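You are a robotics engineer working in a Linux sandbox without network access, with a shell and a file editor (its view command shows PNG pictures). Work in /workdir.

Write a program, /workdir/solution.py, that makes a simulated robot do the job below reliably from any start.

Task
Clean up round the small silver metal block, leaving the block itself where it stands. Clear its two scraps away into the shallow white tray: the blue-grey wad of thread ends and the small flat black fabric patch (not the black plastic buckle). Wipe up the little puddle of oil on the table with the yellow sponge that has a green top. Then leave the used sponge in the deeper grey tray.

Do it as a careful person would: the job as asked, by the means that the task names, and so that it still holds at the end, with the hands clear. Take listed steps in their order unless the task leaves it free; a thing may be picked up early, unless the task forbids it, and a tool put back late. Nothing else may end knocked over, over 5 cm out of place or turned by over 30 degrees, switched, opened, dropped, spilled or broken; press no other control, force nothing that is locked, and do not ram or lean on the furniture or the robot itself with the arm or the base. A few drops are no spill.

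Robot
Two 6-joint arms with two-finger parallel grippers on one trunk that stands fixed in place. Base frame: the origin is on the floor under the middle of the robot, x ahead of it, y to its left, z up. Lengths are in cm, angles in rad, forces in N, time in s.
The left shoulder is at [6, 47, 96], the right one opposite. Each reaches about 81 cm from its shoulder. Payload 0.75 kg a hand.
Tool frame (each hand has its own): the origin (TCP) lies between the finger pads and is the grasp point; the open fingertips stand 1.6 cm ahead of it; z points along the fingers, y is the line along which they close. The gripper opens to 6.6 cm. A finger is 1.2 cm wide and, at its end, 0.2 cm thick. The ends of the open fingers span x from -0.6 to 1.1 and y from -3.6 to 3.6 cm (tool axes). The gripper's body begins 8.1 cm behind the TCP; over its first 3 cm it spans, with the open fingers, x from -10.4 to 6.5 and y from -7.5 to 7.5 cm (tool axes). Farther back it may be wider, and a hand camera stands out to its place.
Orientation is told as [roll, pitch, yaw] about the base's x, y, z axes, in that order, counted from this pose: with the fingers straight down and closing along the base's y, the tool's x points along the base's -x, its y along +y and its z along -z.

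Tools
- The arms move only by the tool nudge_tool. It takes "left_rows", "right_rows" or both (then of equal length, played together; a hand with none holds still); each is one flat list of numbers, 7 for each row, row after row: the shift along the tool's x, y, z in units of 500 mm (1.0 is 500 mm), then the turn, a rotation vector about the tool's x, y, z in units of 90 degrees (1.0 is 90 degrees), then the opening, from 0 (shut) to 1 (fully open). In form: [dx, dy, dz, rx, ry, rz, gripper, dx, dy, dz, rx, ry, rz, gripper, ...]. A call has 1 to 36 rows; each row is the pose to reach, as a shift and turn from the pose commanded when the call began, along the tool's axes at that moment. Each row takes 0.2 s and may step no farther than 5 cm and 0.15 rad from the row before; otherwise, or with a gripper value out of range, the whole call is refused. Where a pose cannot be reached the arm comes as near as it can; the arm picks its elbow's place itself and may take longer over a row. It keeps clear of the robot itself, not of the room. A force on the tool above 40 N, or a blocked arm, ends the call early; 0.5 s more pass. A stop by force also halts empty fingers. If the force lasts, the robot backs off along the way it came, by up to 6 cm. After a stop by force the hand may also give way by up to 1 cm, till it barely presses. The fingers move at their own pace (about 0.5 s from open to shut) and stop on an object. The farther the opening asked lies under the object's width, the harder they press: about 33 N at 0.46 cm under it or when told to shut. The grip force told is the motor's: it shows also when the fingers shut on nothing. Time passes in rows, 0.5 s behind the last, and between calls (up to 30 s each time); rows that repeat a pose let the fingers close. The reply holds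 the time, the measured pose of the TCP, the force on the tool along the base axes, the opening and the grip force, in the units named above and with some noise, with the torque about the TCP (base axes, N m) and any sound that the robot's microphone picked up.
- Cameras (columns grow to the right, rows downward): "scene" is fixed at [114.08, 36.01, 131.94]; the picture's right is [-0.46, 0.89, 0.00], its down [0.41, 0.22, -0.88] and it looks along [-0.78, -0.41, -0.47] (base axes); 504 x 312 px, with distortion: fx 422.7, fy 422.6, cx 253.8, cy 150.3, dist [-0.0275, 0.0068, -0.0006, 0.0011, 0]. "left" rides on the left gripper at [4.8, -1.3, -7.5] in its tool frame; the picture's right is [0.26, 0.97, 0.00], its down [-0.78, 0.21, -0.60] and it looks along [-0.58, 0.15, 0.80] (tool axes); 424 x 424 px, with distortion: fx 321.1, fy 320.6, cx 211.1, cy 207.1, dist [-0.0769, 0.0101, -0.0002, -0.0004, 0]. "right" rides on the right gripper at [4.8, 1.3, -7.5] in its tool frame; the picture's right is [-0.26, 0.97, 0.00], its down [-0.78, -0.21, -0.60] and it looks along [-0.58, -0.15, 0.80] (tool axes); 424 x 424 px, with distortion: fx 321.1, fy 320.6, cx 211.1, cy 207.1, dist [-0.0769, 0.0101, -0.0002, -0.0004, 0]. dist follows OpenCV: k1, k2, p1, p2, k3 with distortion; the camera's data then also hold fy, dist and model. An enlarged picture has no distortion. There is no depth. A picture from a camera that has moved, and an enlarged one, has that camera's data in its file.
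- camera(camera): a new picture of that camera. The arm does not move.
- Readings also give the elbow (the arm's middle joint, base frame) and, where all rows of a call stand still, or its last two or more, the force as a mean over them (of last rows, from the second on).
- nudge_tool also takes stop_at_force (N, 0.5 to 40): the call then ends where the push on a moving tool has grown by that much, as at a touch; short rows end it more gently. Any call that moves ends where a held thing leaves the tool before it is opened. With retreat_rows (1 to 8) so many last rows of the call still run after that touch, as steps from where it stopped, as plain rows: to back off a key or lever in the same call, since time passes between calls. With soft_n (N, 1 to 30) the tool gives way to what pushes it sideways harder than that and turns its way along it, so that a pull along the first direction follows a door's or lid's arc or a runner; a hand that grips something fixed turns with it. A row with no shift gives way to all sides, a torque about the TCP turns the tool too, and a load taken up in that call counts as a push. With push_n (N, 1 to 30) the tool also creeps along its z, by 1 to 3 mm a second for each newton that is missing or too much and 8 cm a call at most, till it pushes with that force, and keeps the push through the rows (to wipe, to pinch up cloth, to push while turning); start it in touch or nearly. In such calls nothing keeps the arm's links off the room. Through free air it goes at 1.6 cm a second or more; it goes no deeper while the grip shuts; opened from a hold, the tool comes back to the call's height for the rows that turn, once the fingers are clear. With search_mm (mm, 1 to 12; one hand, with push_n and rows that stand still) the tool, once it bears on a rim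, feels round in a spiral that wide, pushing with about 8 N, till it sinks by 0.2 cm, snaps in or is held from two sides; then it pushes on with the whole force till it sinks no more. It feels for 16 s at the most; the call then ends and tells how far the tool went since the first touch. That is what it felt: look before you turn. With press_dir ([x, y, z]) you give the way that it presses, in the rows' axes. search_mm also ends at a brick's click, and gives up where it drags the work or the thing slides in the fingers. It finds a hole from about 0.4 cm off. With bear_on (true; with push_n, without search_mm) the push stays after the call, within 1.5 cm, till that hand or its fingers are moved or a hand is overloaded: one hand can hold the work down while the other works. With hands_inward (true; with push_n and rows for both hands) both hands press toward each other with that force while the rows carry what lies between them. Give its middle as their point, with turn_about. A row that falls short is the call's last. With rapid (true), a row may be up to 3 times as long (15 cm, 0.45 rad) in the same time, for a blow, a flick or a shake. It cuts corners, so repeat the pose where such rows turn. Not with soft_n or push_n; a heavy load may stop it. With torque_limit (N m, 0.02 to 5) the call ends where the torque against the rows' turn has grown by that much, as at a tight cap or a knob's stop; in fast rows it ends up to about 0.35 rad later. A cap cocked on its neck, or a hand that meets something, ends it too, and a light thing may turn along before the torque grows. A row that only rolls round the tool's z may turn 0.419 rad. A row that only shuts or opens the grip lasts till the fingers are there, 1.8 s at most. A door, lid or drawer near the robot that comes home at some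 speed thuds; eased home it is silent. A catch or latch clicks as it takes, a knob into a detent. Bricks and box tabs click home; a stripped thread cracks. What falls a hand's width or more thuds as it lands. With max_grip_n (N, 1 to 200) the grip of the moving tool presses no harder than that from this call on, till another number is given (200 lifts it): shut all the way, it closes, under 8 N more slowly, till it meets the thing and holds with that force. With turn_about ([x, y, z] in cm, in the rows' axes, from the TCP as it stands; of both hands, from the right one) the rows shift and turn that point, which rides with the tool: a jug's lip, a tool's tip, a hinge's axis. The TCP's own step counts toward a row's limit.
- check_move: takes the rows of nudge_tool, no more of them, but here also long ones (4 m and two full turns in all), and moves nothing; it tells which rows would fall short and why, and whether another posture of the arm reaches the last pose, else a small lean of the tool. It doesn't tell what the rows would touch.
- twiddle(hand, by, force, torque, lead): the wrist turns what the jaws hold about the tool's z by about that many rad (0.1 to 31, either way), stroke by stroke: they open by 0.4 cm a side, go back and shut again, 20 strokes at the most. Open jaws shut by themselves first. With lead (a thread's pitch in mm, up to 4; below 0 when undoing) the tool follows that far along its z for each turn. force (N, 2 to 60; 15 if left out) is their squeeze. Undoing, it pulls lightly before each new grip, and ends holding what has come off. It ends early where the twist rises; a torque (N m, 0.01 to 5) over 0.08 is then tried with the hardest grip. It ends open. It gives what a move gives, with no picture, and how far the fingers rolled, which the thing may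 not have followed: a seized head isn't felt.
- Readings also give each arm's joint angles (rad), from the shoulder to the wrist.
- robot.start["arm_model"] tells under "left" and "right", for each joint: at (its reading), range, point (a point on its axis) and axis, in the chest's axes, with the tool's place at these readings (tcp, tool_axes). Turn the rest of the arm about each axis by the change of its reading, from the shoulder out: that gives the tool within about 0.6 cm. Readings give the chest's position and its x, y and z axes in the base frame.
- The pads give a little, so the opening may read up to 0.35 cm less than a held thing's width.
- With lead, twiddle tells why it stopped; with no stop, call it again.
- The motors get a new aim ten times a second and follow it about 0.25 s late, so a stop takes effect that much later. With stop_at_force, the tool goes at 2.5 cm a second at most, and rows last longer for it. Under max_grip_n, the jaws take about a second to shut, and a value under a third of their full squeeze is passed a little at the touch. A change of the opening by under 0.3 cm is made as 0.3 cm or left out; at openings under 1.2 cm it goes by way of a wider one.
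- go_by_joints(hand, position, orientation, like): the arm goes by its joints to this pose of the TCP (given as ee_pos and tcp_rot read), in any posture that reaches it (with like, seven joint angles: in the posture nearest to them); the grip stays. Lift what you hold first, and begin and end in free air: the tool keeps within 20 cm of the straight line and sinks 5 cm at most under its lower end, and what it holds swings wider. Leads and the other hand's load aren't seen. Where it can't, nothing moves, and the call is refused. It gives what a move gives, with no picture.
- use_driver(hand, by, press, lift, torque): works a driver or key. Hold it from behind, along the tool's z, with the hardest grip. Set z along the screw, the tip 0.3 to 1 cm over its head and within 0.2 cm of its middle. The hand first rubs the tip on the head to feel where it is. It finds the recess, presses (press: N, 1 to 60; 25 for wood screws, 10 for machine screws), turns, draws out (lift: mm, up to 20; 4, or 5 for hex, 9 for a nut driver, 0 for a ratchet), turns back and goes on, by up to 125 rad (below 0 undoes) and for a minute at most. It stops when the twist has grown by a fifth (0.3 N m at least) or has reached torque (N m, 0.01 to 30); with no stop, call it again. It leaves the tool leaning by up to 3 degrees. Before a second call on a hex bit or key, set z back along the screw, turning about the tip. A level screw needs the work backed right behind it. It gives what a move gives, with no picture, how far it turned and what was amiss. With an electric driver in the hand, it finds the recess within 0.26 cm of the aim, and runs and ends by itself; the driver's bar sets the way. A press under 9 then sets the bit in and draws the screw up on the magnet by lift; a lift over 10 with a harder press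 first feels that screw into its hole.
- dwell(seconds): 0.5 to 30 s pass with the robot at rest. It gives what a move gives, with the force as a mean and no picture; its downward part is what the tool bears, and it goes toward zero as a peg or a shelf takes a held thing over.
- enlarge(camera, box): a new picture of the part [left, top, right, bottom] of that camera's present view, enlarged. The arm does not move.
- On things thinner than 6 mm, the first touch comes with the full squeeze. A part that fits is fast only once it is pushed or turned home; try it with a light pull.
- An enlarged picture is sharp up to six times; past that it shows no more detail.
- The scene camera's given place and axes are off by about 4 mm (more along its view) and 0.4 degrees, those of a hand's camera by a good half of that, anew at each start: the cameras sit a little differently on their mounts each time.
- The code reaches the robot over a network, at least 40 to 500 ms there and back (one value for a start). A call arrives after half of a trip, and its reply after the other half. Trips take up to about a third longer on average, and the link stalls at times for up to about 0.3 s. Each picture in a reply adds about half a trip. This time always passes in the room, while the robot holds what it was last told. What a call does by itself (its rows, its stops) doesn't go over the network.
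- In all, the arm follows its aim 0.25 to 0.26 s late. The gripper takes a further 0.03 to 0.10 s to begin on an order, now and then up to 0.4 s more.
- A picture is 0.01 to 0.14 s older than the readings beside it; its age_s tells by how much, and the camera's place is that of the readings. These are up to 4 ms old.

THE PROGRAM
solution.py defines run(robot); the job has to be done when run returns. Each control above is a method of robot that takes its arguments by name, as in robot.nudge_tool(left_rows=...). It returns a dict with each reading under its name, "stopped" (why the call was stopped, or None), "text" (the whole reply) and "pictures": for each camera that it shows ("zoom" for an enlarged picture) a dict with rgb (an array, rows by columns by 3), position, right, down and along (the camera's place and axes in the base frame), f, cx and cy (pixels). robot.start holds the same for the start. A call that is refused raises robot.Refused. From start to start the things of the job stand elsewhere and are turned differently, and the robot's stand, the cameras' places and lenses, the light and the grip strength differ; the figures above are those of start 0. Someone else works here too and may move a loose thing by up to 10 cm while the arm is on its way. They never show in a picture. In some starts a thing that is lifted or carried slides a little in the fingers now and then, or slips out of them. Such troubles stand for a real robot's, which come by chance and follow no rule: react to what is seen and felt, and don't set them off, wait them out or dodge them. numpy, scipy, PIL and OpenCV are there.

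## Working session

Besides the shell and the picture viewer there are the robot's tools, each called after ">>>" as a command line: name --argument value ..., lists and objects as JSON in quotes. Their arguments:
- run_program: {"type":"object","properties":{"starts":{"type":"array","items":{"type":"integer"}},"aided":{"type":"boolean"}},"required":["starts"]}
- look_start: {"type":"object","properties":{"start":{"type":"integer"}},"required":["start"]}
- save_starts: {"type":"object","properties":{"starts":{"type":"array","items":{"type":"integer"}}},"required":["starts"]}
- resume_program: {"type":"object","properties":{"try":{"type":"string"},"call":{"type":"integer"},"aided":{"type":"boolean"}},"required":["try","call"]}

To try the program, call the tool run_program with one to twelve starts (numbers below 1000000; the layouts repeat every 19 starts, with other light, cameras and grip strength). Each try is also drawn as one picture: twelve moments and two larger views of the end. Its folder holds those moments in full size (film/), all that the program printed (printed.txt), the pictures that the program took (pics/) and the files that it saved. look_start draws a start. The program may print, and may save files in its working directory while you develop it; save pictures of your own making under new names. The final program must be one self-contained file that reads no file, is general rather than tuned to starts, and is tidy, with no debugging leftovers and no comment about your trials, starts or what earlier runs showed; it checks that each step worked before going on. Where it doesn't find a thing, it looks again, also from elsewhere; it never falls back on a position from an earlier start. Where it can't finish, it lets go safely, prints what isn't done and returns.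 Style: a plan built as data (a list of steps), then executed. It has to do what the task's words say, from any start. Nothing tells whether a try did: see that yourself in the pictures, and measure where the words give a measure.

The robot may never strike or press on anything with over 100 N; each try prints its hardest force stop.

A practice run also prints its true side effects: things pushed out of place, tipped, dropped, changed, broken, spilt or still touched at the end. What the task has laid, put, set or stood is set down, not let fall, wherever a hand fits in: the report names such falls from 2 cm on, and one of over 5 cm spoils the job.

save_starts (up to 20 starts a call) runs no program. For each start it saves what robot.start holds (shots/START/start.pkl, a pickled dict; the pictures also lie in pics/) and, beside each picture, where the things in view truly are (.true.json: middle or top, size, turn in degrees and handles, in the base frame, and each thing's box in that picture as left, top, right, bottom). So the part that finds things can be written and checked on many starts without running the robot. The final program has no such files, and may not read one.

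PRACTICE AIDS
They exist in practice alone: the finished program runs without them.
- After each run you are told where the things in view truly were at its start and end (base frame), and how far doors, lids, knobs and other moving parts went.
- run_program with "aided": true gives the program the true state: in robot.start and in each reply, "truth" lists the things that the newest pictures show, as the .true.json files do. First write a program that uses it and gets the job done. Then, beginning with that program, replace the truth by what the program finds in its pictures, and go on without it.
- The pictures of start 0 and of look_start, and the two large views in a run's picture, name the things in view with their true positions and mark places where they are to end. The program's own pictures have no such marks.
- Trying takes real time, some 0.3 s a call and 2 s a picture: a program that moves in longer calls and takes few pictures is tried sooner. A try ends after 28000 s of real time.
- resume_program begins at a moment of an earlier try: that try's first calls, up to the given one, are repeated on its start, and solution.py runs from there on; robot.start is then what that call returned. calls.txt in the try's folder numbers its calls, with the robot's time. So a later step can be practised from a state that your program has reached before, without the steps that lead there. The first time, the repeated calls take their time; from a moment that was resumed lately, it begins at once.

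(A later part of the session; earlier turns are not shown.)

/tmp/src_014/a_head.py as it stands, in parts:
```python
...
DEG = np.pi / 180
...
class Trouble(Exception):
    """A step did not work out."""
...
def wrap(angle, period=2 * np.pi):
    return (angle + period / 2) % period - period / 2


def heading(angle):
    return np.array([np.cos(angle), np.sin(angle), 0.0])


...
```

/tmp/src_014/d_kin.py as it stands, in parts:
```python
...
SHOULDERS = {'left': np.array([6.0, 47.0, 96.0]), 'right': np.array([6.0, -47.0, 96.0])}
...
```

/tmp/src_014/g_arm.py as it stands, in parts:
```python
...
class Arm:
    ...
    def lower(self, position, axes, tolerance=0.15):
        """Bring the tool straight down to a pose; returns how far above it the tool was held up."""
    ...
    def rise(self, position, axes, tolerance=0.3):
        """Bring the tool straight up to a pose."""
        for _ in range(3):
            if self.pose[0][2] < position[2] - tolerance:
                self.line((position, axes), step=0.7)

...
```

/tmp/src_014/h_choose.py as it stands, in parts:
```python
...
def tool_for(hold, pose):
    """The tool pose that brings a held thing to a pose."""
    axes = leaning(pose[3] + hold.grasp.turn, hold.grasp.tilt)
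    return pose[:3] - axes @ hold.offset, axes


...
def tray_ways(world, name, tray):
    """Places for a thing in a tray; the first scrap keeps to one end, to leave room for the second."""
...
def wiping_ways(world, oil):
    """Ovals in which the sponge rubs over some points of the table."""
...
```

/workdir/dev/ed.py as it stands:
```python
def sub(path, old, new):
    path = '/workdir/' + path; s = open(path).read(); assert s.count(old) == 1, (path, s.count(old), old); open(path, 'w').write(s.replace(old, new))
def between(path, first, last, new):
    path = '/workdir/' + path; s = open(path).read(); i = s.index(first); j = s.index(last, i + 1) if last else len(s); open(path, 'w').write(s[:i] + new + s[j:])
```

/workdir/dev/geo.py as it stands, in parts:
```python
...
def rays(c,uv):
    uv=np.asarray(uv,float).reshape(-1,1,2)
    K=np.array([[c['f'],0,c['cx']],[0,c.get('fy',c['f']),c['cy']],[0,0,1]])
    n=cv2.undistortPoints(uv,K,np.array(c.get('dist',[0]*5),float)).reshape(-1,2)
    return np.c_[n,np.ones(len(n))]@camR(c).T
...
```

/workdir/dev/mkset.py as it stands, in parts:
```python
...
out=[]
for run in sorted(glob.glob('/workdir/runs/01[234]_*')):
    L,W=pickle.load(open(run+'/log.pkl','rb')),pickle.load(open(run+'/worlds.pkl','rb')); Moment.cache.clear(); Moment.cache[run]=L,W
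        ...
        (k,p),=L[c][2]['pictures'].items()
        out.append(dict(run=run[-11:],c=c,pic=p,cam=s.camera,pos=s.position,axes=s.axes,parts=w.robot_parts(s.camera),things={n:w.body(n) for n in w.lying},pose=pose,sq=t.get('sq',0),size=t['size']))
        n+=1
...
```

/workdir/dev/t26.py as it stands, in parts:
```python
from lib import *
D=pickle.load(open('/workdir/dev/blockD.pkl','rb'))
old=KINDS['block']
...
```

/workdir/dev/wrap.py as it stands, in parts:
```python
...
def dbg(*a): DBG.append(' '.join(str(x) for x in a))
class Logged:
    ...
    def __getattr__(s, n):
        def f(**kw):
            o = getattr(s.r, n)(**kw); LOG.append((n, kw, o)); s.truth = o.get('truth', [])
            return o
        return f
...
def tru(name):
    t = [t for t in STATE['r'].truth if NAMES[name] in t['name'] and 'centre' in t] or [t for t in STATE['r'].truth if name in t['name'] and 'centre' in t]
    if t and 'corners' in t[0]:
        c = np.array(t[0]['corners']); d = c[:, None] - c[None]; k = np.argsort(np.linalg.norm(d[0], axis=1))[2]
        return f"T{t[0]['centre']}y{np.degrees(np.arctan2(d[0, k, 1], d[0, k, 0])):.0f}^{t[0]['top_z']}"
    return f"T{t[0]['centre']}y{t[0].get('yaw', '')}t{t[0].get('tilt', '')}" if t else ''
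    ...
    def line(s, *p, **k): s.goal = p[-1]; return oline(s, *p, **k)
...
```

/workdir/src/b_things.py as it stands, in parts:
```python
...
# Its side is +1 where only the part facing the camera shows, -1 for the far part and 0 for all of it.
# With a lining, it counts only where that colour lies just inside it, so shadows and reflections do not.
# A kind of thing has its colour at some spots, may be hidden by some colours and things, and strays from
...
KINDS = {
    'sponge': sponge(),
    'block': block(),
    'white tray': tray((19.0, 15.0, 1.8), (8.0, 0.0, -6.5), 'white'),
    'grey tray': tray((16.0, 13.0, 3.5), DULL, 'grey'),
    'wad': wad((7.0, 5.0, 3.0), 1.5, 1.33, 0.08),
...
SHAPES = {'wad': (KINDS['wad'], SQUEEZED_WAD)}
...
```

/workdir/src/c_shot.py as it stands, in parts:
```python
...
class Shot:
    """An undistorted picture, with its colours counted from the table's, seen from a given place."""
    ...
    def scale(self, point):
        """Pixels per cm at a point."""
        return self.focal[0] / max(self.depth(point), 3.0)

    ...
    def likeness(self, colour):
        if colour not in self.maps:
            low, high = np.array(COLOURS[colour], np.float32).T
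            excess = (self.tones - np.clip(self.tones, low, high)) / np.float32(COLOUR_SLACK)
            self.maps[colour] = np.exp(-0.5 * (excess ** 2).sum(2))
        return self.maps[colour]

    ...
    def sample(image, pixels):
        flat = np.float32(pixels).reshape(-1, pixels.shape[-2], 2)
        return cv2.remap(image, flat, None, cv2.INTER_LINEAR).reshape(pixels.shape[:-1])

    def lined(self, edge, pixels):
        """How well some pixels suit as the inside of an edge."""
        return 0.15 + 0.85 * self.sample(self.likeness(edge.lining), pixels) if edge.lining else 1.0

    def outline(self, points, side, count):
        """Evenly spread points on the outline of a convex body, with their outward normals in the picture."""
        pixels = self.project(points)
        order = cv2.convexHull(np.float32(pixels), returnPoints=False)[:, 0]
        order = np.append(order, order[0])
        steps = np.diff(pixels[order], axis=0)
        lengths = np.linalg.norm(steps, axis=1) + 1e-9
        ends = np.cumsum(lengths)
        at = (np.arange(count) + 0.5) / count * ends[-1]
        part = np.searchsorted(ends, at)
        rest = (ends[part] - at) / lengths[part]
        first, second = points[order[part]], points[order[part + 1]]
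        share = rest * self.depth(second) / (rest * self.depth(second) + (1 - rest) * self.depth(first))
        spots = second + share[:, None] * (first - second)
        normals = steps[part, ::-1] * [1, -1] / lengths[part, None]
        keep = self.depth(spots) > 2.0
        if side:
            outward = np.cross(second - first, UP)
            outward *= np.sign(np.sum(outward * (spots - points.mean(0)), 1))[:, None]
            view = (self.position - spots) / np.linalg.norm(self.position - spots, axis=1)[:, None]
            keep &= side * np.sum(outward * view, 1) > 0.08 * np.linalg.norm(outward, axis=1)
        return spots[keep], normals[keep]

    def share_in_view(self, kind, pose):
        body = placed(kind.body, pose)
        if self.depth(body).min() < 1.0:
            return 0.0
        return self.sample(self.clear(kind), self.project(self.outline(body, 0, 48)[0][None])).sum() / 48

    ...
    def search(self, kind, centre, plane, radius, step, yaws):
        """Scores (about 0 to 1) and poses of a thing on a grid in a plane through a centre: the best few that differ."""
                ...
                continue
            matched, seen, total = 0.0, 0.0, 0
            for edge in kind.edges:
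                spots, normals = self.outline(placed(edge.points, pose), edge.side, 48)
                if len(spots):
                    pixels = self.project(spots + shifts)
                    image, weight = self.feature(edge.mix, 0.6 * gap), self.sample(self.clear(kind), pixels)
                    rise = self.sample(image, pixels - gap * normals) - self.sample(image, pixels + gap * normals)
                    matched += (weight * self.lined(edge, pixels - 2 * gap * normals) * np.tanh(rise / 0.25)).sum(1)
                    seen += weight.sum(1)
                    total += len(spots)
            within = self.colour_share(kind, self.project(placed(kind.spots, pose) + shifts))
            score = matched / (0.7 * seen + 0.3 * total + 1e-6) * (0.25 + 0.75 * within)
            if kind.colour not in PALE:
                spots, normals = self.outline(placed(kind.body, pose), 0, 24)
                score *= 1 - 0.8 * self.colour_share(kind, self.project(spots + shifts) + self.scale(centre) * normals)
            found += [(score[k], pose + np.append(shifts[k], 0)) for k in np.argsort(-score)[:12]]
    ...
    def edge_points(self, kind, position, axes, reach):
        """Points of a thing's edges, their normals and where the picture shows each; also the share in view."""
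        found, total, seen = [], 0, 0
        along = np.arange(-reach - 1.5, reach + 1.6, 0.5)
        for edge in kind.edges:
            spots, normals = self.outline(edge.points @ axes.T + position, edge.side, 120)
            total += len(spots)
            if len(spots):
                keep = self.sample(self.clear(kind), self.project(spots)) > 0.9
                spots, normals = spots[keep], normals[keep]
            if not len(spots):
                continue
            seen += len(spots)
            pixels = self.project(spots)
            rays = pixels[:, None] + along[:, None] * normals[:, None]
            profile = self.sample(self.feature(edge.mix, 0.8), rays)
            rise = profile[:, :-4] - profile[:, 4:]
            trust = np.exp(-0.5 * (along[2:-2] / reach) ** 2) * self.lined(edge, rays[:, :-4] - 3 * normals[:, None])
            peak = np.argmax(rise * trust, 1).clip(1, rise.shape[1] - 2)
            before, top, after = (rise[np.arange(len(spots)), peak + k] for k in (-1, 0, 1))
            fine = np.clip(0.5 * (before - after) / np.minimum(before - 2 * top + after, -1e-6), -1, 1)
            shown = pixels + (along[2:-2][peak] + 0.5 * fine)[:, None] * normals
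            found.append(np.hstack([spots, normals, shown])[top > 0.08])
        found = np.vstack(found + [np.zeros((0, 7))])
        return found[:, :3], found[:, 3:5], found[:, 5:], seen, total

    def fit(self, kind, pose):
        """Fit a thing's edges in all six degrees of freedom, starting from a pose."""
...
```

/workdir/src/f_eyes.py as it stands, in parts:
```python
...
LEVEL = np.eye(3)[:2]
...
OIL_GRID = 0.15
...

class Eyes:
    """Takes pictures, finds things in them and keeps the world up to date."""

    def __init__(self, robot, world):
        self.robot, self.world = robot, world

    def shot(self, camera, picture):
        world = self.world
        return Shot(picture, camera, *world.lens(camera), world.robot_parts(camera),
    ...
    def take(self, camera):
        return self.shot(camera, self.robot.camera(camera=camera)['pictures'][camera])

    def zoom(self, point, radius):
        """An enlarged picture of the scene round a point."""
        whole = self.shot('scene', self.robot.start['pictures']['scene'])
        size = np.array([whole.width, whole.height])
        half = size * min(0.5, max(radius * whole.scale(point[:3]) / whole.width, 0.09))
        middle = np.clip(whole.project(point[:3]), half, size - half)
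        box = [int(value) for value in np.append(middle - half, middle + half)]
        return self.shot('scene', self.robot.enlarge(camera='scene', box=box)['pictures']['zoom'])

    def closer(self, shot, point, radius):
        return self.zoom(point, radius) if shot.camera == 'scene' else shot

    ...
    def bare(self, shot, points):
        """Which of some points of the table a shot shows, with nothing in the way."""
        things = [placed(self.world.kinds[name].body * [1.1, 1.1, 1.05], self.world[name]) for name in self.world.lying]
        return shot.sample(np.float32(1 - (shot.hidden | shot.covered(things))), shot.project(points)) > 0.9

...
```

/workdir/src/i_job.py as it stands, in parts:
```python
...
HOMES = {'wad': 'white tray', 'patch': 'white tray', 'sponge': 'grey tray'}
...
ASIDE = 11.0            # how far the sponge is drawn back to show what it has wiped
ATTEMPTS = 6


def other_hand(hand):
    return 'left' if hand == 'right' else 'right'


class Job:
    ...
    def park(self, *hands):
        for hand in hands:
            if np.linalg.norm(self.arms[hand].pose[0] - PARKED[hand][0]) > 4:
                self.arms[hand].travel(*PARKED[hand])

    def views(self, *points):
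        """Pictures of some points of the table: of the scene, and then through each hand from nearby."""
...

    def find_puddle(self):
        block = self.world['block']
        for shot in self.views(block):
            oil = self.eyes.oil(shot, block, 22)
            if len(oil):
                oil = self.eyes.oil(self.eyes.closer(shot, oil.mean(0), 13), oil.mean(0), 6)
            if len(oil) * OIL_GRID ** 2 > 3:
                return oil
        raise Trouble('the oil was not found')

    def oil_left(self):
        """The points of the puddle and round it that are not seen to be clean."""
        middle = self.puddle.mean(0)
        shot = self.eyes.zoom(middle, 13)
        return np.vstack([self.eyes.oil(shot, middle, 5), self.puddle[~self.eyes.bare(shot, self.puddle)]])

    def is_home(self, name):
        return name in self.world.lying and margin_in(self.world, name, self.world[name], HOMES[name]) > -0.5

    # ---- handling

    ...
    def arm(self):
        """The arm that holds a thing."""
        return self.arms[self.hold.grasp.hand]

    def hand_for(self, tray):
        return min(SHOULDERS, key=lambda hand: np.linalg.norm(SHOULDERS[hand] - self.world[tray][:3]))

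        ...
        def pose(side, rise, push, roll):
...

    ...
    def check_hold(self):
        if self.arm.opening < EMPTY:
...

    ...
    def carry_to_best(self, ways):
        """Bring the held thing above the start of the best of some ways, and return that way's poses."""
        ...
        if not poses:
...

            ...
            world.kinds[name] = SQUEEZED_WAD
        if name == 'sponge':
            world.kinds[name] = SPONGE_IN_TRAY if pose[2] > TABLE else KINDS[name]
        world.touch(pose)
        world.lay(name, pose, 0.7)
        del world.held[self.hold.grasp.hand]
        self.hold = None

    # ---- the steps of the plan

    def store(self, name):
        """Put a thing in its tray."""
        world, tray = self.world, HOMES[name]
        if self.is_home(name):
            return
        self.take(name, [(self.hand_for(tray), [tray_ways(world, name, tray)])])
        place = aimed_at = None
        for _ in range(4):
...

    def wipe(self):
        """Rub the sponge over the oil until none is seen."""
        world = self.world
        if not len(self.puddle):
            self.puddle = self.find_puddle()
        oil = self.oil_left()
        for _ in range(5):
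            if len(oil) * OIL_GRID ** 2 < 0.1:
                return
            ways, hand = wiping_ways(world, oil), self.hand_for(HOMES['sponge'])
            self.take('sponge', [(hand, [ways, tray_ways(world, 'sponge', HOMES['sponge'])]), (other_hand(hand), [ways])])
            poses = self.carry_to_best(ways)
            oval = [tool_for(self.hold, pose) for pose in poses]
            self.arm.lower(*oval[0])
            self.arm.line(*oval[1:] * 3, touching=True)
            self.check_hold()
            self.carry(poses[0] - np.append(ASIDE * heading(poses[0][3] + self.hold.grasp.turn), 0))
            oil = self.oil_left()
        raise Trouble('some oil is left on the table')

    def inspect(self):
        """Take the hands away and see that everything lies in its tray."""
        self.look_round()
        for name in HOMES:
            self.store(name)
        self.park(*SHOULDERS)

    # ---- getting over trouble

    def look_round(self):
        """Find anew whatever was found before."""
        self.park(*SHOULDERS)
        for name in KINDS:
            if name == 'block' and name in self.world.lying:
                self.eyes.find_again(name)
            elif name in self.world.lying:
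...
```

View /tmp/s.png

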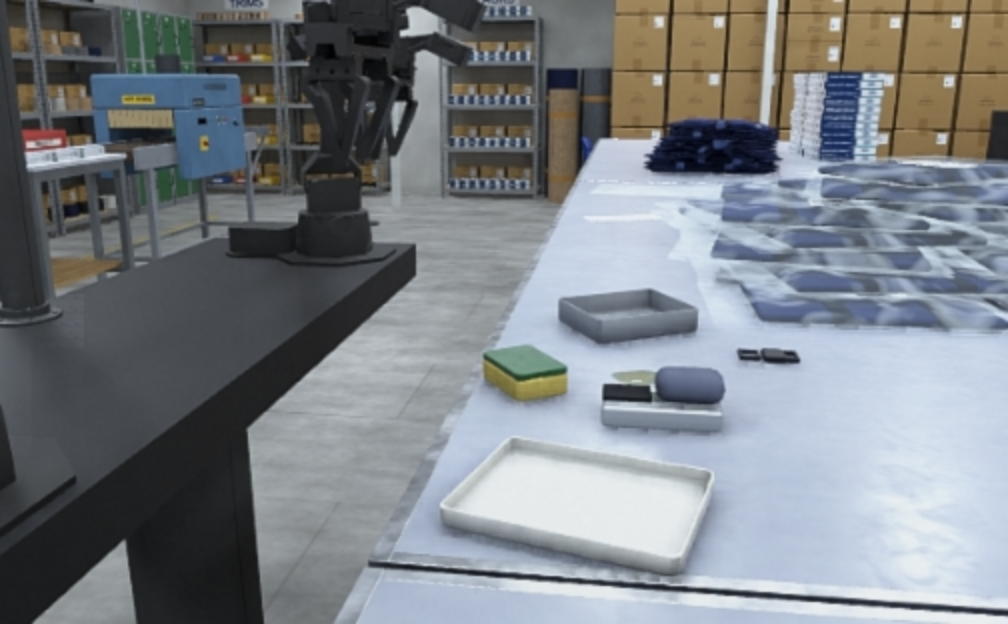

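```bash
cd /workdir; cat > /tmp/e.py <<'E'
import sys; sys.path.insert(0,'/workdir/dev')
from ed import *
between('src/i_job.py',"    def find_puddle(self):","    def is_home(self",'''    def find_puddle(self):
        block = self.world['block']
        for shot in self.views(block):
            oil = self.eyes.oil(shot, block, 22)
            if len(oil):
                oil = self.eyes.oil(self.eyes.closer(shot, oil.mean(0), 13), oil.mean(0), 6)
            if area(oil) > PUDDLE:
                return oil
        raise Trouble('the oil was not found')

    def oil_left(self, shots):
        """The oil that some shots show where the puddle was, and the points of it that none of them shows."""
        middle, unseen = self.puddle.mean(0), self.puddle
        for shot in (self.eyes.closer(shot, middle, 13) for shot in shots):
            oil, unseen = self.eyes.oil(shot, middle, 5), unseen[~self.eyes.bare(shot, unseen)]
            if area(oil) > SPECK or area(unseen) < SPECK:
                break
        return oil, unseen

''')
between('src/i_job.py',"    def wipe(self):","    # ---- getting over",'''    def wipe(self):
        """Rub the sponge over the oil until none is seen; what is out of sight is rubbed twice."""
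        if not len(self.puddle):
            self.puddle = self.find_puddle()
        for rubbed in range(6):
            oil, unseen = self.oil_left([self.eyes.overview()])
            oil = np.vstack([oil, unseen]) if rubbed < 2 else oil
            if area(oil) < SPECK:
                return
            self.rub(oil)
        raise Trouble('some oil is left on the table')

    def inspect(self):
        """Take the hands away, see that the table is dry and everything lies in its tray, and make good what is not."""
        self.look_round()
        oil = self.oil_left(self.views(self.puddle.mean(0)))[0]
        if area(oil) > SPECK:
            self.rub(oil)
            self.wipe()
        for name in reversed(HOMES):
            self.store(name)
        self.park(*SHOULDERS)

''')
sub('src/i_job.py',"    # ---- the steps of the plan\n",'''    def rub(self, oil):
        """Rub the sponge in ovals over some points of the table, and draw it aside."""
        world, tray = self.world, HOMES['sponge']
        ways, hand = wiping_ways(world, oil), self.hand_for(tray)
        self.take('sponge', [(hand, [ways, tray_ways(world, 'sponge', tray)]), (other_hand(hand), [ways])])
        poses = self.carry_to_best(ways)
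        oval = [tool_for(self.hold, pose) for pose in poses]
        self.arm.lower(*oval[0])
        self.arm.line(*oval[1:] * 3, touching=True)
        self.check_hold()
        self.carry(poses[0] - np.append(ASIDE * heading(poses[0][3] + self.hold.grasp.turn), 0))

    # ---- the steps of the plan
''')
sub('src/i_job.py',"ATTEMPTS = 6\n","""PUDDLE, SPECK = 7.0, 0.1    # the least areas of oil that count as the puddle and as a rest of it
ATTEMPTS = 6
""")
sub('src/f_eyes.py','''class Eyes:''','''def area(points):
    """The area that some points of the oil's grid stand for."""
    return len(points) * OIL_GRID ** 2


class Eyes:''')
sub('src/f_eyes.py','''    def zoom(self, point, radius):
        """An enlarged picture of the scene round a point."""
        whole = self.shot('scene', self.robot.start['pictures']['scene'])
''','''    def overview(self):
        """The first picture of the scene, which serves to aim enlarged ones."""
        return self.shot('scene', self.robot.start['pictures']['scene'])

    def zoom(self, point, radius):
        """An enlarged picture of the scene round a point."""
        whole = self.overview()
''')
E
python3 /tmp/e.py
cat > dev/ex_slip.py <<'E'


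# ======== forced drops
def _slips():
    rng = {}; done = set(); ocarry = Job.carry
    def carry(s, pose):
        STATE['carrying'] = s.hold.name
        try: return ocarry(s, pose)
        finally: STATE['carrying'] = None
    Job.carry = carry
    def nudge(s, **kw):
        r = rng.setdefault('r', np.random.default_rng(int(abs(s.start['pictures']['scene']['position'][0]) * 1000)))
        key = next(k for k in kw if k.endswith('_rows')); rows = np.reshape(kw[key], (-1, 7)); name = STATE.get('carrying')
        call = lambda rows, **o: Logged.__getattr__(s, 'nudge_tool')(**{key: [float(v) for v in np.ravel(rows)]}, **o)
        if name and name not in done and np.linalg.norm(rows[-1, :3]) * 50 > 8 and rows[-1, 6] == 0 and (name != 'sponge' or r.random() < .5):
            done.add(name); k = int(r.integers(1, len(rows)))
            call(rows[:k]); call([[0] * 6 + [1]] * 5); o = dict(call([[0] * 6 + [0]]))
            dbg('>> DROP', name, k, len(rows), tru(name)); print('DROP', name, [t for t in s.truth if name in t['name'] and 'centre' in t][:1])
            o['stopped'] = 'the held thing left the tool'; return o
        return Logged.__getattr__(s, 'nudge_tool')(**kw)
    Logged.nudge_tool = nudge
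_slips()
E
dev/build.sh dev/wrap.py dev/ex_slip.py
```

```text
1661 solution.py
```

>>> run_program --starts '[40,41,42,43,44,45,46,47]' --aided true

```text
start 40: the program ran to its end; ended at 264 s after 179 calls; force stops 0; side effects: none; picture: runs/016_start40/film.png
truly, at the start (base frame, cm): wad of thread ends middle [64.8, -9.0, 83.7], turned 0.0 degrees; drip tray top [60.4, -32.1, 80.3], turned 8.0 degrees; hook patch middle [58.5, -9.0, 82.5], turned 0.0 degrees; sponge middle [45.4, -0.8, 81.6]; empty grey tray top [50.0, 22.6, 80.3], turned 162.0 degrees; empty grey tray middle [50.0, 22.6, 81.7], turned 162.0 degrees; silica gel cassette middle [62.0, -9.0, 81.1], turned 0.0 degrees
truly, at the end (base frame, cm): wad of thread ends middle [59.6, -33.7, 81.9]; drip tray top [60.4, -32.1, 80.3], turned 8.0 degrees; hook patch middle [65.2, -28.6, 80.7], turned 22.0 degrees; sponge middle [50.1, 21.8, 82.0], turned 78.0 degrees; empty grey tray top [50.0, 22.6, 80.3], turned 162.0 degrees; empty grey tray middle [50.0, 22.6, 81.7], turned 162.0 degrees
truly, parts that move: first tote near latch turns from 0 (shut) to 75 (open) degrees: -0 at the start, -0 to -0 on the way, -0 at the end
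DROP wad [{'name': 'wad of thread ends', 'centre': [59.6, -33.7, 81.9], 'corners': [[58.4, -30.0, 81.9], [55.9, -32.6, 81.9], [60.7, -37.4, 81.9], [63.3, -34.8, 81.9]], 'top_z': 83.3}]
Trying to put the wad of thread ends in the white tray: the right arm was stopped: the held thing left the tool.
DROP patch [{'name': 'hook patch', 'centre': [62.0, -19.8, 80.3], 'size': [5.0, 4.0, 0.6], 'yaw': 25.0, 'tilt': 0, 'foot_top_z': [80.0, 80.6]}]
Trying to put the fabric patch in the white tray: the right arm was stopped: the held thing left the tool.
DROP sponge [{'name': 'sponge', 'centre': [55.9, 1.1, 81.6], 'size': [9.5, 6.5, 3.2], 'yaw': -19.0, 'tilt': 0, 'foot_top_z': [80.0, 83.2]}]
Trying to wipe up the oil: the left arm was stopped: the held thing left the tool.
The job is done.

start 41: the program ran to its end; ended at 100 s after 95 calls; force stops 0; side effects: sponge was laid on the spill, not wiped over it; picture: runs/016_start41/film.png
truly, at the start (base frame, cm): wad of thread ends middle [64.8, -9.0, 83.7], turned 0.0 degrees; drip tray top [68.4, -30.8, 80.3], turned 99.0 degrees; hook patch middle [58.5, -9.0, 82.5], turned 0.0 degrees; sponge middle [46.9, 2.7, 81.6]; empty grey tray top [58.9, 23.3, 80.3], turned -150.0 degrees; silica gel cassette middle [62.0, -9.0, 81.1], turned 0.0 degrees; empty grey tray middle [58.9, 23.3, 81.7], turned -150.0 degrees
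truly, at the end (base frame, cm): wad of thread ends middle [69.6, -17.6, 81.5]; drip tray top [68.4, -30.8, 80.3], turned 99.0 degrees; hook patch middle [58.5, -9.0, 82.5], turned 0.0 degrees; sponge middle [46.9, 2.7, 81.6], turned 11.0 degrees; empty grey tray top [58.9, 23.3, 80.3], turned -150.0 degrees; empty grey tray middle [58.9, 23.3, 81.7], turned -150.0 degrees
DROP wad [{'name': 'wad of thread ends', 'centre': [69.6, -17.6, 81.5], 'corners': [[66.6, -15.1, 81.5], [65.9, -18.7, 81.5], [72.6, -20.0, 81.5], [73.2, -16.4, 81.5]], 'top_z': 82.9}]
Trying to put the wad of thread ends in the white tray: the right arm was stopped: the held thing left the tool.
Trying to put the wad of thread ends in the white tray: the wad lies where it cannot be taken.
Trying to put the wad of thread ends in the white tray: the wad lies where it cannot be taken.
Trying to put the wad of thread ends in the white tray: the wad lies where it cannot be taken.
Trying to put the wad of thread ends in the white tray: the wad lies where it cannot be taken.
Trying to put the wad of thread ends in the white tray: the wad lies where it cannot be taken.
Not done: put the wad of thread ends in the white tray; put the fabric patch in the white tray; wipe up the oil; put the sponge in the grey tray; check the work.

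start 42: the program ran to its end; ended at 156 s after 132 calls; force stops 0; side effects: sponge was laid on the spill, not wiped over it; picture: runs/016_start42/film.png
truly, at the start (base frame, cm): wad of thread ends middle [64.8, -9.0, 83.7], turned 0.0 degrees; drip tray top [61.0, -28.7, 80.3], turned -127.0 degrees; hook patch middle [58.5, -9.0, 82.5], turned 0.0 degrees; sponge middle [47.9, -0.4, 81.6]; empty grey tray top [47.8, 24.3, 80.3], turned 164.0 degrees; empty grey tray middle [47.8, 24.3, 81.7], turned 164.0 degrees; silica gel cassette middle [62.0, -9.0, 81.1], turned 0.0 degrees; drip tray middle [61.0, -28.7, 80.9], turned -127.0 degrees
truly, at the end (base frame, cm): wad of thread ends middle [60.0, -24.7, 81.9]; drip tray top [61.0, -28.7, 80.3], turned -127.0 degrees; hook patch middle [58.0, -24.4, 83.7], turned -5.0 degrees; sponge middle [47.9, -0.4, 81.6], turned -31.0 degrees; empty grey tray top [47.8, 24.3, 80.3], turned 164.0 degrees; empty grey tray middle [47.8, 24.3, 81.7], turned 164.0 degrees
truly, parts that move: first tote near latch turns from 0 (shut) to 75 (open) degrees: -0 at the start, -0 to -0 on the way, -0 at the end
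DROP wad [{'name': 'wad of thread ends', 'centre': [60.4, -24.6, 81.9], 'corners': [[57.6, -21.9, 81.9], [56.6, -25.4, 81.9], [63.2, -27.2, 81.9], [64.1, -23.7, 81.9]], 'top_z': 83.3}]
Trying to put the wad of thread ends in the white tray: the right arm was stopped: the held thing left the tool.
DROP patch [{'name': 'hook patch', 'centre': [58.0, -24.4, 83.7], 'size': [5.0, 4.0, 0.6], 'yaw': -5.0, 'tilt': 1, 'foot_top_z': [83.3, 84.0]}]
Trying to put the fabric patch in the white tray: the right arm was stopped: the held thing left the tool.
Trying to put the fabric patch in the white tray: the patch lies where it cannot be taken.
Trying to put the fabric patch in the white tray: the patch lies where it cannot be taken.
Trying to put the fabric patch in the white tray: the patch lies where it cannot be taken.
Trying to put the fabric patch in the white tray: the patch lies where it cannot be taken.
Trying to put the fabric patch in the white tray: the patch lies where it cannot be taken.
Not done: put the fabric patch in the white tray; wipe up the oil; put the sponge in the grey tray; check the work.

start 43: the program ran to its end; ended at 275 s after 184 calls; force stops 0; side effects: sponge was laid on the spill, not wiped over it; picture: runs/016_start43/film.png
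truly, at the start (base frame, cm): wad of thread ends middle [64.8, -9.0, 83.7], turned 0.0 degrees; drip tray top [57.0, -28.7, 80.3], turned 168.0 degrees; hook patch middle [58.5, -9.0, 82.5], turned 0.0 degrees; sponge middle [44.3, -7.4, 81.6]; empty grey tray top [57.1, 26.6, 80.3], turned -69.0 degrees; marker pen middle [60.0, -79.0, 80.9], turned 0.0 degrees; foam panel middle [53.1, -96.0, 80.5], turned 0.0 degrees; empty grey tray middle [57.1, 26.6, 81.7], turned -69.0 degrees
truly, at the end (base frame, cm): wad of thread ends middle [53.1, -27.2, 81.9]; drip tray top [57.0, -28.7, 80.3], turned 167.0 degrees; hook patch middle [62.3, -20.0, 81.3], turned 57.0 degrees; sponge middle [44.3, -7.4, 81.6], turned -70.0 degrees; empty grey tray middle [57.1, 26.6, 81.7], turned -69.0 degrees; drip tray middle [57.0, -28.7, 80.9], turned 167.0 degrees
truly, parts that move: first tote near latch turns from 0 (shut) to 75 (open) degrees: -0 at the start, -0 to -0 on the way, -0 at the end
Trying to put the wad of thread ends in the white tray: the wad is not where it was.
Trying to put the wad of thread ends in the white tray: the wad is not where it was.
Trying to put the wad of thread ends in the white tray: the wad is not where it was.
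DROP wad [{'name': 'wad of thread ends', 'centre': [60.6, -15.8, 81.5], 'corners': [[63.6, -13.4, 81.5], [56.9, -14.5, 81.5], [57.5, -18.1, 81.5], [64.2, -17.0, 81.5]], 'top_z': 82.9}]
Trying to put the wad of thread ends in the white tray: the right arm was stopped: the held thing left the tool.
Trying to put the fabric patch in the white tray: the patch is not where it was.
DROP patch [{'name': 'hook patch', 'centre': [62.3, -20.0, 81.3], 'size': [5.0, 4.0, 0.6], 'yaw': 57.0, 'tilt': 20, 'foot_top_z': [80.0, 82.7]}]
Trying to put the fabric patch in the white tray: the right arm was stopped: the held thing left the tool.
Trying to put the fabric patch in the white tray: the patch lies where it cannot be taken.
Trying to put the fabric patch in the white tray: the patch lies where it cannot be taken.
Trying to put the fabric patch in the white tray: the patch lies where it cannot be taken.
Trying to put the fabric patch in the white tray: the patch lies where it cannot be taken.
Not done: put the fabric patch in the white tray; wipe up the oil; put the sponge in the grey tray; check the work.

start 44: the program ran to its end; ended at 275 s after 166 calls; force stops 0; side effects: none; picture: runs/016_start44/film.png
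truly, at the start (base frame, cm): wad of thread ends middle [64.8, -9.0, 83.7], turned 0.0 degrees; drip tray top [65.9, -24.3, 80.3], turned 81.0 degrees; hook patch middle [58.5, -9.0, 82.5], turned 0.0 degrees; sponge middle [47.9, 0.0, 81.6]; empty grey tray top [53.0, 21.0, 80.3], turned 104.0 degrees; empty grey tray middle [53.0, 21.0, 81.7], turned 104.0 degrees; silica gel cassette middle [62.0, -9.0, 81.1], turned 0.0 degrees; drip tray middle [65.9, -24.3, 80.9], turned 81.0 degrees
truly, at the end (base frame, cm): wad of thread ends middle [69.0, -19.8, 81.9]; drip tray top [65.9, -24.3, 80.3], turned 81.0 degrees; hook patch middle [67.4, -28.4, 80.7], turned -9.0 degrees; sponge middle [53.6, 21.5, 82.0], turned 16.0 degrees; empty grey tray top [53.0, 21.0, 80.3], turned 104.0 degrees; empty grey tray middle [53.0, 21.0, 81.7], turned 104.0 degrees
truly, parts that move: first tote near latch turns from 0 (shut) to 75 (open) degrees: -0 at the start, -0 to -0 on the way, -0 at the end
DROP wad [{'name': 'wad of thread ends', 'centre': [69.0, -19.8, 81.9], 'corners': [[65.8, -17.7, 81.9], [65.5, -21.3, 81.9], [72.2, -22.0, 81.9], [72.6, -18.4, 81.9]], 'top_z': 83.3}]
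Trying to put the wad of thread ends in the white tray: the right arm was stopped: the held thing left the tool.
DROP patch [{'name': 'hook patch', 'centre': [67.4, -28.4, 80.7], 'size': [5.0, 4.0, 0.6], 'yaw': -9.0, 'tilt': 0, 'foot_top_z': [80.4, 81.0]}]
Trying to put the fabric patch in the white tray: the right arm was stopped: the held thing left the tool.
DROP sponge [{'name': 'sponge', 'centre': [60.0, 3.1, 81.7], 'size': [9.5, 6.5, 3.2], 'yaw': -29.0, 'tilt': 1, 'foot_top_z': [80.0, 83.3]}]
Trying to wipe up the oil: the left arm was stopped: the held thing left the tool.
The job is done.

start 45: the program ran to its end; ended at 444 s after 239 calls; force stops 0; side effects: none; picture: runs/016_start45/film.png
truly, at the start (base frame, cm): wad of thread ends middle [64.8, -9.0, 83.7], turned 0.0 degrees; drip tray top [48.3, -28.5, 80.3], turned -118.0 degrees; hook patch middle [58.5, -9.0, 82.5], turned 0.0 degrees; sponge middle [47.4, -5.4, 81.6]; empty grey tray top [48.8, 20.9, 80.3], turned -12.0 degrees; drip tray middle [48.3, -28.5, 80.9], turned -118.0 degrees; empty grey tray middle [48.8, 20.9, 81.7], turned -12.0 degrees; silica gel cassette middle [62.0, -9.0, 81.1], turned 0.0 degrees
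truly, at the end (base frame, cm): wad of thread ends middle [49.7, -25.9, 81.9]; drip tray top [48.3, -28.6, 80.3], turned -119.0 degrees; hook patch middle [44.9, -31.5, 80.7], turned -29.0 degrees; sponge middle [49.6, 20.9, 82.0], turned -96.0 degrees; empty grey tray top [48.9, 20.9, 80.3], turned -12.0 degrees; drip tray middle [48.3, -28.6, 80.9], turned -119.0 degrees; empty grey tray middle [48.9, 20.9, 81.7], turned -12.0 degrees
truly, parts that move: first tote near latch turns from 0 (shut) to 75 (open) degrees: -0 at the start, -0 to -0 on the way, -0 at the end
DROP wad [{'name': 'wad of thread ends', 'centre': [57.8, -18.6, 81.5], 'corners': [[56.2, -15.1, 81.5], [54.0, -18.0, 81.5], [59.5, -22.1, 81.5], [61.6, -19.2, 81.5]], 'top_z': 82.9}]
Trying to put the wad of thread ends in the white tray: the right arm was stopped: the held thing left the tool.
DROP patch [{'name': 'hook patch', 'centre': [56.1, -16.4, 80.3], 'size': [5.0, 4.0, 0.6], 'yaw': -3.0, 'tilt': 180, 'foot_top_z': [80.0, 80.6]}]
Trying to put the fabric patch in the white tray: the right arm was stopped: the held thing left the tool.
DROP sponge [{'name': 'sponge', 'centre': [52.6, 0.0, 81.6], 'size': [9.5, 6.5, 3.2], 'yaw': -164.0, 'tilt': 0, 'foot_top_z': [80.0, 83.2]}]
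Trying to wipe up the oil: the right arm was stopped: the held thing left the tool.
The job is done.

start 46: the program ran to its end; ended at 311 s after 183 calls; force stops 0; side effects: sponge was laid on the spill, not wiped over it; picture: runs/016_start46/film.png
truly, at the start (base frame, cm): wad of thread ends middle [64.8, -14.0, 83.7], turned 0.0 degrees; drip tray top [55.3, -35.6, 80.3], turned 99.0 degrees; hook patch middle [58.5, -14.0, 82.5], turned 0.0 degrees; sponge middle [47.0, -10.3, 81.6]; empty grey tray top [46.0, 8.9, 80.3], turned -94.0 degrees; empty grey tray middle [46.0, 8.9, 81.7], turned -94.0 degrees; drip tray middle [55.3, -35.6, 80.9], turned 99.0 degrees; silica gel cassette middle [62.0, -14.0, 81.1], turned 0.0 degrees
truly, at the end (base frame, cm): wad of thread ends middle [59.1, -36.0, 81.9]; drip tray top [55.3, -35.6, 80.3], turned 99.0 degrees; hook patch middle [55.0, -24.1, 81.2], turned 15.0 degrees; sponge middle [47.0, -10.3, 81.6], turned -43.0 degrees; empty grey tray top [46.0, 8.9, 80.3], turned -94.0 degrees; empty grey tray middle [46.0, 8.9, 81.7], turned -94.0 degrees; drip tray middle [55.3, -35.6, 80.9], turned 99.0 degrees
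truly, parts that move: first tote near latch turns from 0 (shut) to 75 (open) degrees: -0 at the start, -0 to -0 on the way, -0 at the end
DROP wad [{'name': 'wad of thread ends', 'centre': [59.1, -36.0, 81.9], 'corners': [[58.7, -32.1, 81.9], [55.7, -34.2, 81.9], [59.5, -39.8, 81.9], [62.5, -37.8, 81.9]], 'top_z': 83.3}]
Trying to put the wad of thread ends in the white tray: the right arm was stopped: the held thing left the tool.
DROP patch [{'name': 'hook patch', 'centre': [55.0, -24.1, 81.2], 'size': [5.0, 4.0, 0.6], 'yaw': 15.0, 'tilt': 29, 'foot_top_z': [80.0, 82.5]}]
Trying to put the fabric patch in the white tray: the right arm was stopped: the held thing left the tool.
Trying to put the fabric patch in the white tray: the patch lies where it cannot be taken.
Trying to put the fabric patch in the white tray: the patch lies where it cannot be taken.
Trying to put the fabric patch in the white tray: the patch lies where it cannot be taken.
Trying to put the fabric patch in the white tray: the patch lies where it cannot be taken.
Trying to put the fabric patch in the white tray: the patch lies where it cannot be taken.
Not done: put the fabric patch in the white tray; wipe up the oil; put the sponge in the grey tray; check the work.

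start 47: the program ran to its end; ended at 328 s after 218 calls; force stops 0; side effects: none; picture: runs/016_start47/film.png
truly, at the start (base frame, cm): wad of thread ends middle [64.8, -9.0, 83.7], turned 0.0 degrees; drip tray top [60.5, -30.2, 80.3], turned 84.0 degrees; hook patch middle [58.5, -9.0, 82.5], turned 0.0 degrees; sponge middle [46.4, 10.8, 81.6]; empty grey tray top [52.9, 29.5, 80.3], turned -16.0 degrees; empty grey tray middle [52.9, 29.5, 81.7], turned -16.0 degrees; marker pen middle [60.0, -79.0, 80.9], turned 0.0 degrees; silica gel cassette middle [62.0, -9.0, 81.1], turned 0.0 degrees; foam panel middle [53.1, -96.0, 80.5], turned 0.0 degrees; pen middle [63.5, -58.0, 80.5], turned -17.0 degrees
truly, at the end (base frame, cm): wad of thread ends middle [59.9, -33.6, 81.9]; drip tray top [60.5, -30.3, 80.3], turned 84.0 degrees; hook patch middle [57.9, -26.3, 80.7], turned -7.0 degrees; sponge middle [53.1, 29.9, 82.0], turned 76.0 degrees; empty grey tray top [52.9, 29.5, 80.3], turned -16.0 degrees; empty grey tray middle [52.9, 29.5, 81.7], turned -16.0 degrees
truly, parts that move: first tote near latch turns from 0 (shut) to 75 (open) degrees: -0 at the start, -0 to -0 on the way, -0 at the end
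DROP wad [{'name': 'wad of thread ends', 'centre': [61.5, -17.5, 81.5], 'corners': [[64.4, -15.1, 81.5], [57.8, -16.4, 81.5], [58.5, -20.0, 81.5], [65.2, -18.6, 81.5]], 'top_z': 82.9}]
Trying to put the wad of thread ends in the white tray: the right arm was stopped: the held thing left the tool.
DROP patch [{'name': 'hook patch', 'centre': [59.0, -10.7, 82.5], 'size': [5.0, 4.0, 0.6], 'yaw': 5.0, 'tilt': 0, 'foot_top_z': [82.2, 82.8]}]
Trying to put the fabric patch in the white tray: the right arm was stopped: the held thing left the tool.
Trying to put the fabric patch in the white tray: the patch is not where it was.
DROP sponge [{'name': 'sponge', 'centre': [55.1, 6.1, 81.6], 'size': [9.5, 6.5, 3.2], 'yaw': -10.0, 'tilt': 0, 'foot_top_z': [80.0, 83.2]}]
Trying to wipe up the oil: the left arm was stopped: the held thing left the tool.
The job is done.
```

```bash
cd /workdir; grep -E 'adopt wad|look|## pick|!!|>>' runs/016_start43/dbg.txt | head -32 | cut -c1-230
```

```text
14 adopt wad True wad 0.59/0.85/1.0 0.54/0.85/1.0 0.42/0.86/1.0 0.36/0.77/1.0 *0.31/0.88/1.0 *0.35/0.72/1.0 *0.37/0.72/1.0 *0.31/0.76/1.0 0.59/0.88/1.0 0.50/0.91/1.0 0.45/0.89/1.0 0.39/0.76/1.0 *0.32/0.87/1.0 *0.35/0.72/1.0 *0.37/
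17 look l None False spong 0.64/1.00/0.6 x3 | block 0.35/0.62/0.7 | white 0.57/0.68/0.5 | grey  0.50/0.97/0.4 x1 | wad *0.27/0.52/1.0 | patch 0.81/0.95/1.0 x4
18 look r None False spong 0.81/1.00/1.0 x6 | block 0.39/0.55/0.8 | white 0.49/0.87/0.4 x2 | grey  0.60/0.94/0.6 x1 | wad *0.34/0.64/1.0 | patch 0.63/0.82/1.0 x4
## pick wad cost 1.36 right turn -30 tilt 50
20 look r wad False wad *0.28/0.32/1.0 rel [0. 0. 0.] [65.16 -9.69 82.2   1.6 ] T[64.8, -9.0, 83.7]y0.0t0
!! pick the wad is not where it was
## look_round
29 adopt wad True wad *0.31/0.83/1.0 *0.38/0.74/1.0 *0.31/0.87/1.0 *0.32/0.73/1.0 *0.28/0.78/1.0 0.59/0.86/1.0 0.48/0.86/1.0 0.47/0.86/1.0 0.36/0.72/1.0 *0.38/0.71/1.0 *0.31/0.86/1.0 *0.31/0.74/1.0 *0.26/0.78/1.0 0.61/0.87/1.0 0.4
## pick wad cost 1.34 right turn -30 tilt 50
32 look r wad False wad *0.28/0.33/1.0 rel [0. 0. 0.] [65.13 -9.65 82.2   1.6 ] T[64.8, -9.0, 83.7]y0.0t0
!! pick the wad is not where it was
## look_round
41 adopt wad True wad *0.31/0.87/1.0 *0.38/0.71/1.0 *0.31/0.88/1.0 *0.32/0.72/1.0 *0.28/0.78/1.0 0.60/0.88/1.0 0.48/0.86/1.0 0.48/0.88/1.0 0.36/0.73/1.0 *0.38/0.70/1.0 *0.31/0.77/1.0 *0.31/0.84/1.0 *0.27/0.76/1.0 0.60/0.88/1.0 0.4
## pick wad cost 1.33 right turn -30 tilt 50
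44 look r wad False wad *0.29/0.41/1.0 rel [0. 0. 0.] [65.09 -9.63 82.2   1.6 ] T[64.8, -9.0, 83.7]y0.0t0
!! pick the wad is not where it was
## look_round
53 adopt wad True wad *0.30/0.84/1.0 *0.35/0.69/1.0 *0.31/0.85/1.0 *0.38/0.68/1.0 *0.26/0.75/1.0 0.61/0.91/1.0 0.54/0.91/1.0 0.42/0.90/1.0 0.37/0.70/1.0 *0.37/0.70/1.0 *0.31/0.83/1.0 *0.31/0.71/1.0 *0.29/0.75/1.0 0.59/0.85/1.0 0.5
## pick wad cost 1.06 right turn 10 tilt 50
56 look r wad True wad 0.65/0.91/1.0 x5 rel [ 0.75 -0.46  0.95] [65.2  -8.42 82.2  -0.01] T[64.8, -9.0, 83.7]y0.0t0
58 look r wad True wad 0.55/0.87/1.0 x3 rel [0.04 0.13 0.14] [65.33 -8.36 82.2  -0.01] T[64.8, -9.0, 83.7]y0.0t0
60 look r wad True wad 0.65/1.00/0.5 x1 rel [-0.01  0.13  0.08] [65.43 -8.34 82.2  -0.  ] T[64.8, -9.0, 83.7]y0.0t0
>> DROP wad 7 12 T[60.6, -15.8, 81.5]y9^82.9
!! carry the right arm was stopped: the held thing left the tool
## look_round
79 adopt wad True wad *0.03 *0.79/1.00/1.0 x0 [ 61.13 -15.08  80.     0.17] T[60.6, -15.8, 81.5]y9^82.9
## pick wad cost 1.47 right turn 30 tilt 30
82 look r wad True block 0.51/1.00/0.4 x1 | patch 0.51/1.00/0.4 x1 | wad *0.70/1.00/1.0 x0 rel [0.12 0.26 0.26] [ 61.21 -15.09  80.01   0.17] T[60.6, -15.8, 81.5]y9^82.9
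84 look r wad True block 0.51/1.00/0.3 | wad *0.68/1.00/1.0 x0 rel [ 0.04 -0.   -0.01] [ 61.23 -15.09  80.01   0.17] T[60.6, -15.8, 81.5]y9^82.9
86 look r wad True wad *0.67/0.92/0.6 x1 rel [-0.02  0.07  0.06] [ 61.25 -15.09  80.01   0.16] T[60.6, -15.8, 81.5]y9^82.9
101 adopt wad True wad *0.82/1.00/1.0 x1 [ 53.67 -26.43  80.35   1.39] T[53.1, -27.2, 81.9]y82^83.3
## pick patch cost 0.75 right turn 5 tilt 30
```

```bash
cd /workdir; cat > /tmp/e.py <<'E'
import sys; sys.path.insert(0,'/workdir/dev')
from ed import *
between('src/c_shot.py',"    def lined(self","    def outline(self",'''    def lined(self, edge, pixels, outward):
        """How far the lining of an edge shows a step inward of some pixels and not a step outward."""
        if edge.lining is None:
            return np.ones(pixels.shape[:-1])
        inner, outer = (self.sample(self.likeness(edge.lining), pixels + side * outward) for side in (-1, 1))
        return 0.15 + 0.85 * inner * (1 - outer)

''')
sub('src/c_shot.py',"self.lined(edge, pixels - 2 * gap * normals)","self.lined(edge, pixels, 2 * gap * normals)")
sub('src/c_shot.py',"""            rise = profile[:, :-4] - profile[:, 4:]
            trust = np.exp(-0.5 * (along[2:-2] / reach) ** 2) * self.lined(edge, rays[:, :-4] - 3 * normals[:, None])
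            peak = np.argmax(rise * trust, 1).clip(1, rise.shape[1] - 2)
""","""            rise = (profile[:, :-4] - profile[:, 4:]) * self.lined(edge, rays[:, 2:-2], 4 * normals[:, None])
            peak = np.argmax(rise * np.exp(-0.5 * (along[2:-2] / reach) ** 2), 1).clip(1, rise.shape[1] - 2)
""")
sub('src/b_things.py',"it counts only where that colour lies just inside it, so shadows and reflections do not.","it counts only where that colour ends at it, so shadows and reflections do not.")
sub('dev/mkset.py',"01[234]_*","01[2346]_*")
sub('dev/mkset.py',"        out.append(","        if k=='zoom' and s.scale(pose[:3])<14: continue\n        out.append(")
E
python3 /tmp/e.py; python3 dev/mkset.py | tail -c 30
cat > dev/t36.py <<'E'
from lib import *
import collections
D=pickle.load(open('/tmp/wadset.pkl','rb'))
def mk(o): return Shot(o['pic'],o['cam'],o['pos'],o['axes'],o['parts'],o['things'])
R=collections.defaultdict(list); part=int(sys.argv[1]); e=Eyes(None,None)
for o in [o for o in D if o['sq']==part and (o['run'],o['c']) not in [('012_start14',12),('013_start33',15)]]:
    s=mk(o); p=o['pose']; right=[]; wrong=[]
    if o['cam']!='scene' and s.share_in_view(KINDS['wad'],p)<.8: continue
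    for sq,k in enumerate(SHAPES['wad']):
        found=s.search(k,p[:3],LEVEL,3.0 if o['cam']=='scene' else 5,.4,np.arange(0,180,4)*DEG+.02)
        for sc,q in found:
            if sc>.6*found[0][0]:
                sc,q=s.search(k,q[:3],LEVEL,.8,.2,q[3]+np.arange(-4,5,2)*DEG)[0]; f=s.fit(k,q)
                if f:
                    good=abs(wrap(q[3]+f.offset[5]-p[3],np.pi))<12*DEG
                    (right if good and sq==part else wrong).append((f.quality,sc,good))
    r=max(right,default=(0,0,0)); w=max([x for x in wrong if not x[2]],default=(0,0,0)); v=max([x for x in wrong if x[2]],default=(0,0,0))
    R['scene' if o['cam']=='scene' else 'hand'].append([r[0],r[1],w[0],w[1],v[0],r[0]-w[0]])
    if r[0]-w[0]<.1: print(o['run'],o['c'],o['cam'],np.array([r,w,v]).ravel())
for k in sorted(R):
    a=np.array(R[k]); print(k,len(a),'right q',np.percentile(a[:,0],[0,10,50]),'score',np.percentile(a[:,1],[0,10,50]),'| wrong yaw q',np.percentile(a[:,2],[50,90,100]),'score',np.percentile(a[:,3],[50,90,100]),'| wrong shape q',np.percentile(a[:,4],[50,90,100]),'margin',np.percentile(a[:,5],[0,10]))
E
(python3 dev/t36.py 0 > /tmp/o0 & python3 dev/t36.py 1 > /tmp/o1; wait); cat /tmp/o0 /tmp/o1
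```

```text
 016_start47 15 | 443 168 156
/012_start5 16 left [0.   0.   0.   0.46 0.26 0.   0.   0.   0.  ]
013_start12 17 left [0.   0.   0.   0.49 0.22 0.   0.   0.   0.  ]
013_start31 15 left [0.   0.   0.   0.47 0.24 0.   0.31 0.2  1.  ]
014_start12 17 left [0.   0.   0.   0.47 0.23 0.   0.   0.   0.  ]
014_start14 15 left [0.   0.   0.   0.68 0.1  0.   0.94 0.15 1.  ]
016_start42 15 left [0.7  0.23 1.   0.69 0.25 0.   0.   0.   0.  ]
016_start43 17 left [0.   0.   0.   0.47 0.2  0.   0.   0.   0.  ]
016_start43 18 right [0.   0.   0.   0.52 0.18 0.   0.   0.   0.  ]
hand 167 right q [0.   0.76 0.98] score [0.   0.36 0.66] | wrong yaw q [0.47 0.6  0.72] score [0.29 0.4  0.47] | wrong shape q [0.63 0.9  0.99] margin [-0.68  0.33]
scene 56 right q [0.76 0.8  0.96] score [0.31 0.47 0.66] | wrong yaw q [0.44 0.69 0.71] score [0.29 0.33 0.35] | wrong shape q [0.44 0.73 0.79] margin [0.13 0.24]
/012_start5 90 left [1.   0.68 1.   1.   0.52 0.   0.95 0.52 1.  ]
/012_start5 92 left [1.   0.7  1.   1.   0.49 0.   0.96 0.42 1.  ]
/012_start6 93 left [0.99 0.55 1.   0.99 0.45 0.   0.8  0.59 1.  ]
/012_start6 95 left [1.   0.55 1.   1.   0.47 0.   0.9  0.58 1.  ]
014_start30 65 left [1.   0.61 1.   0.9  0.54 0.   0.92 0.57 1.  ]
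hand 37 right q [0.79 0.83 1.  ] score [0.42 0.54 0.71] | wrong yaw q [0.53 0.94 1.  ] score [0.25 0.55 0.67] | wrong shape q [0.93 0.96 0.97] margin [0.   0.06]
scene 100 right q [0.76 0.81 1.  ] score [0.29 0.55 0.75] | wrong yaw q [0.61 0.72 0.74] score [0.33 0.39 0.46] | wrong shape q [0.67 0.88 0.94] margin [0.22 0.24]
```

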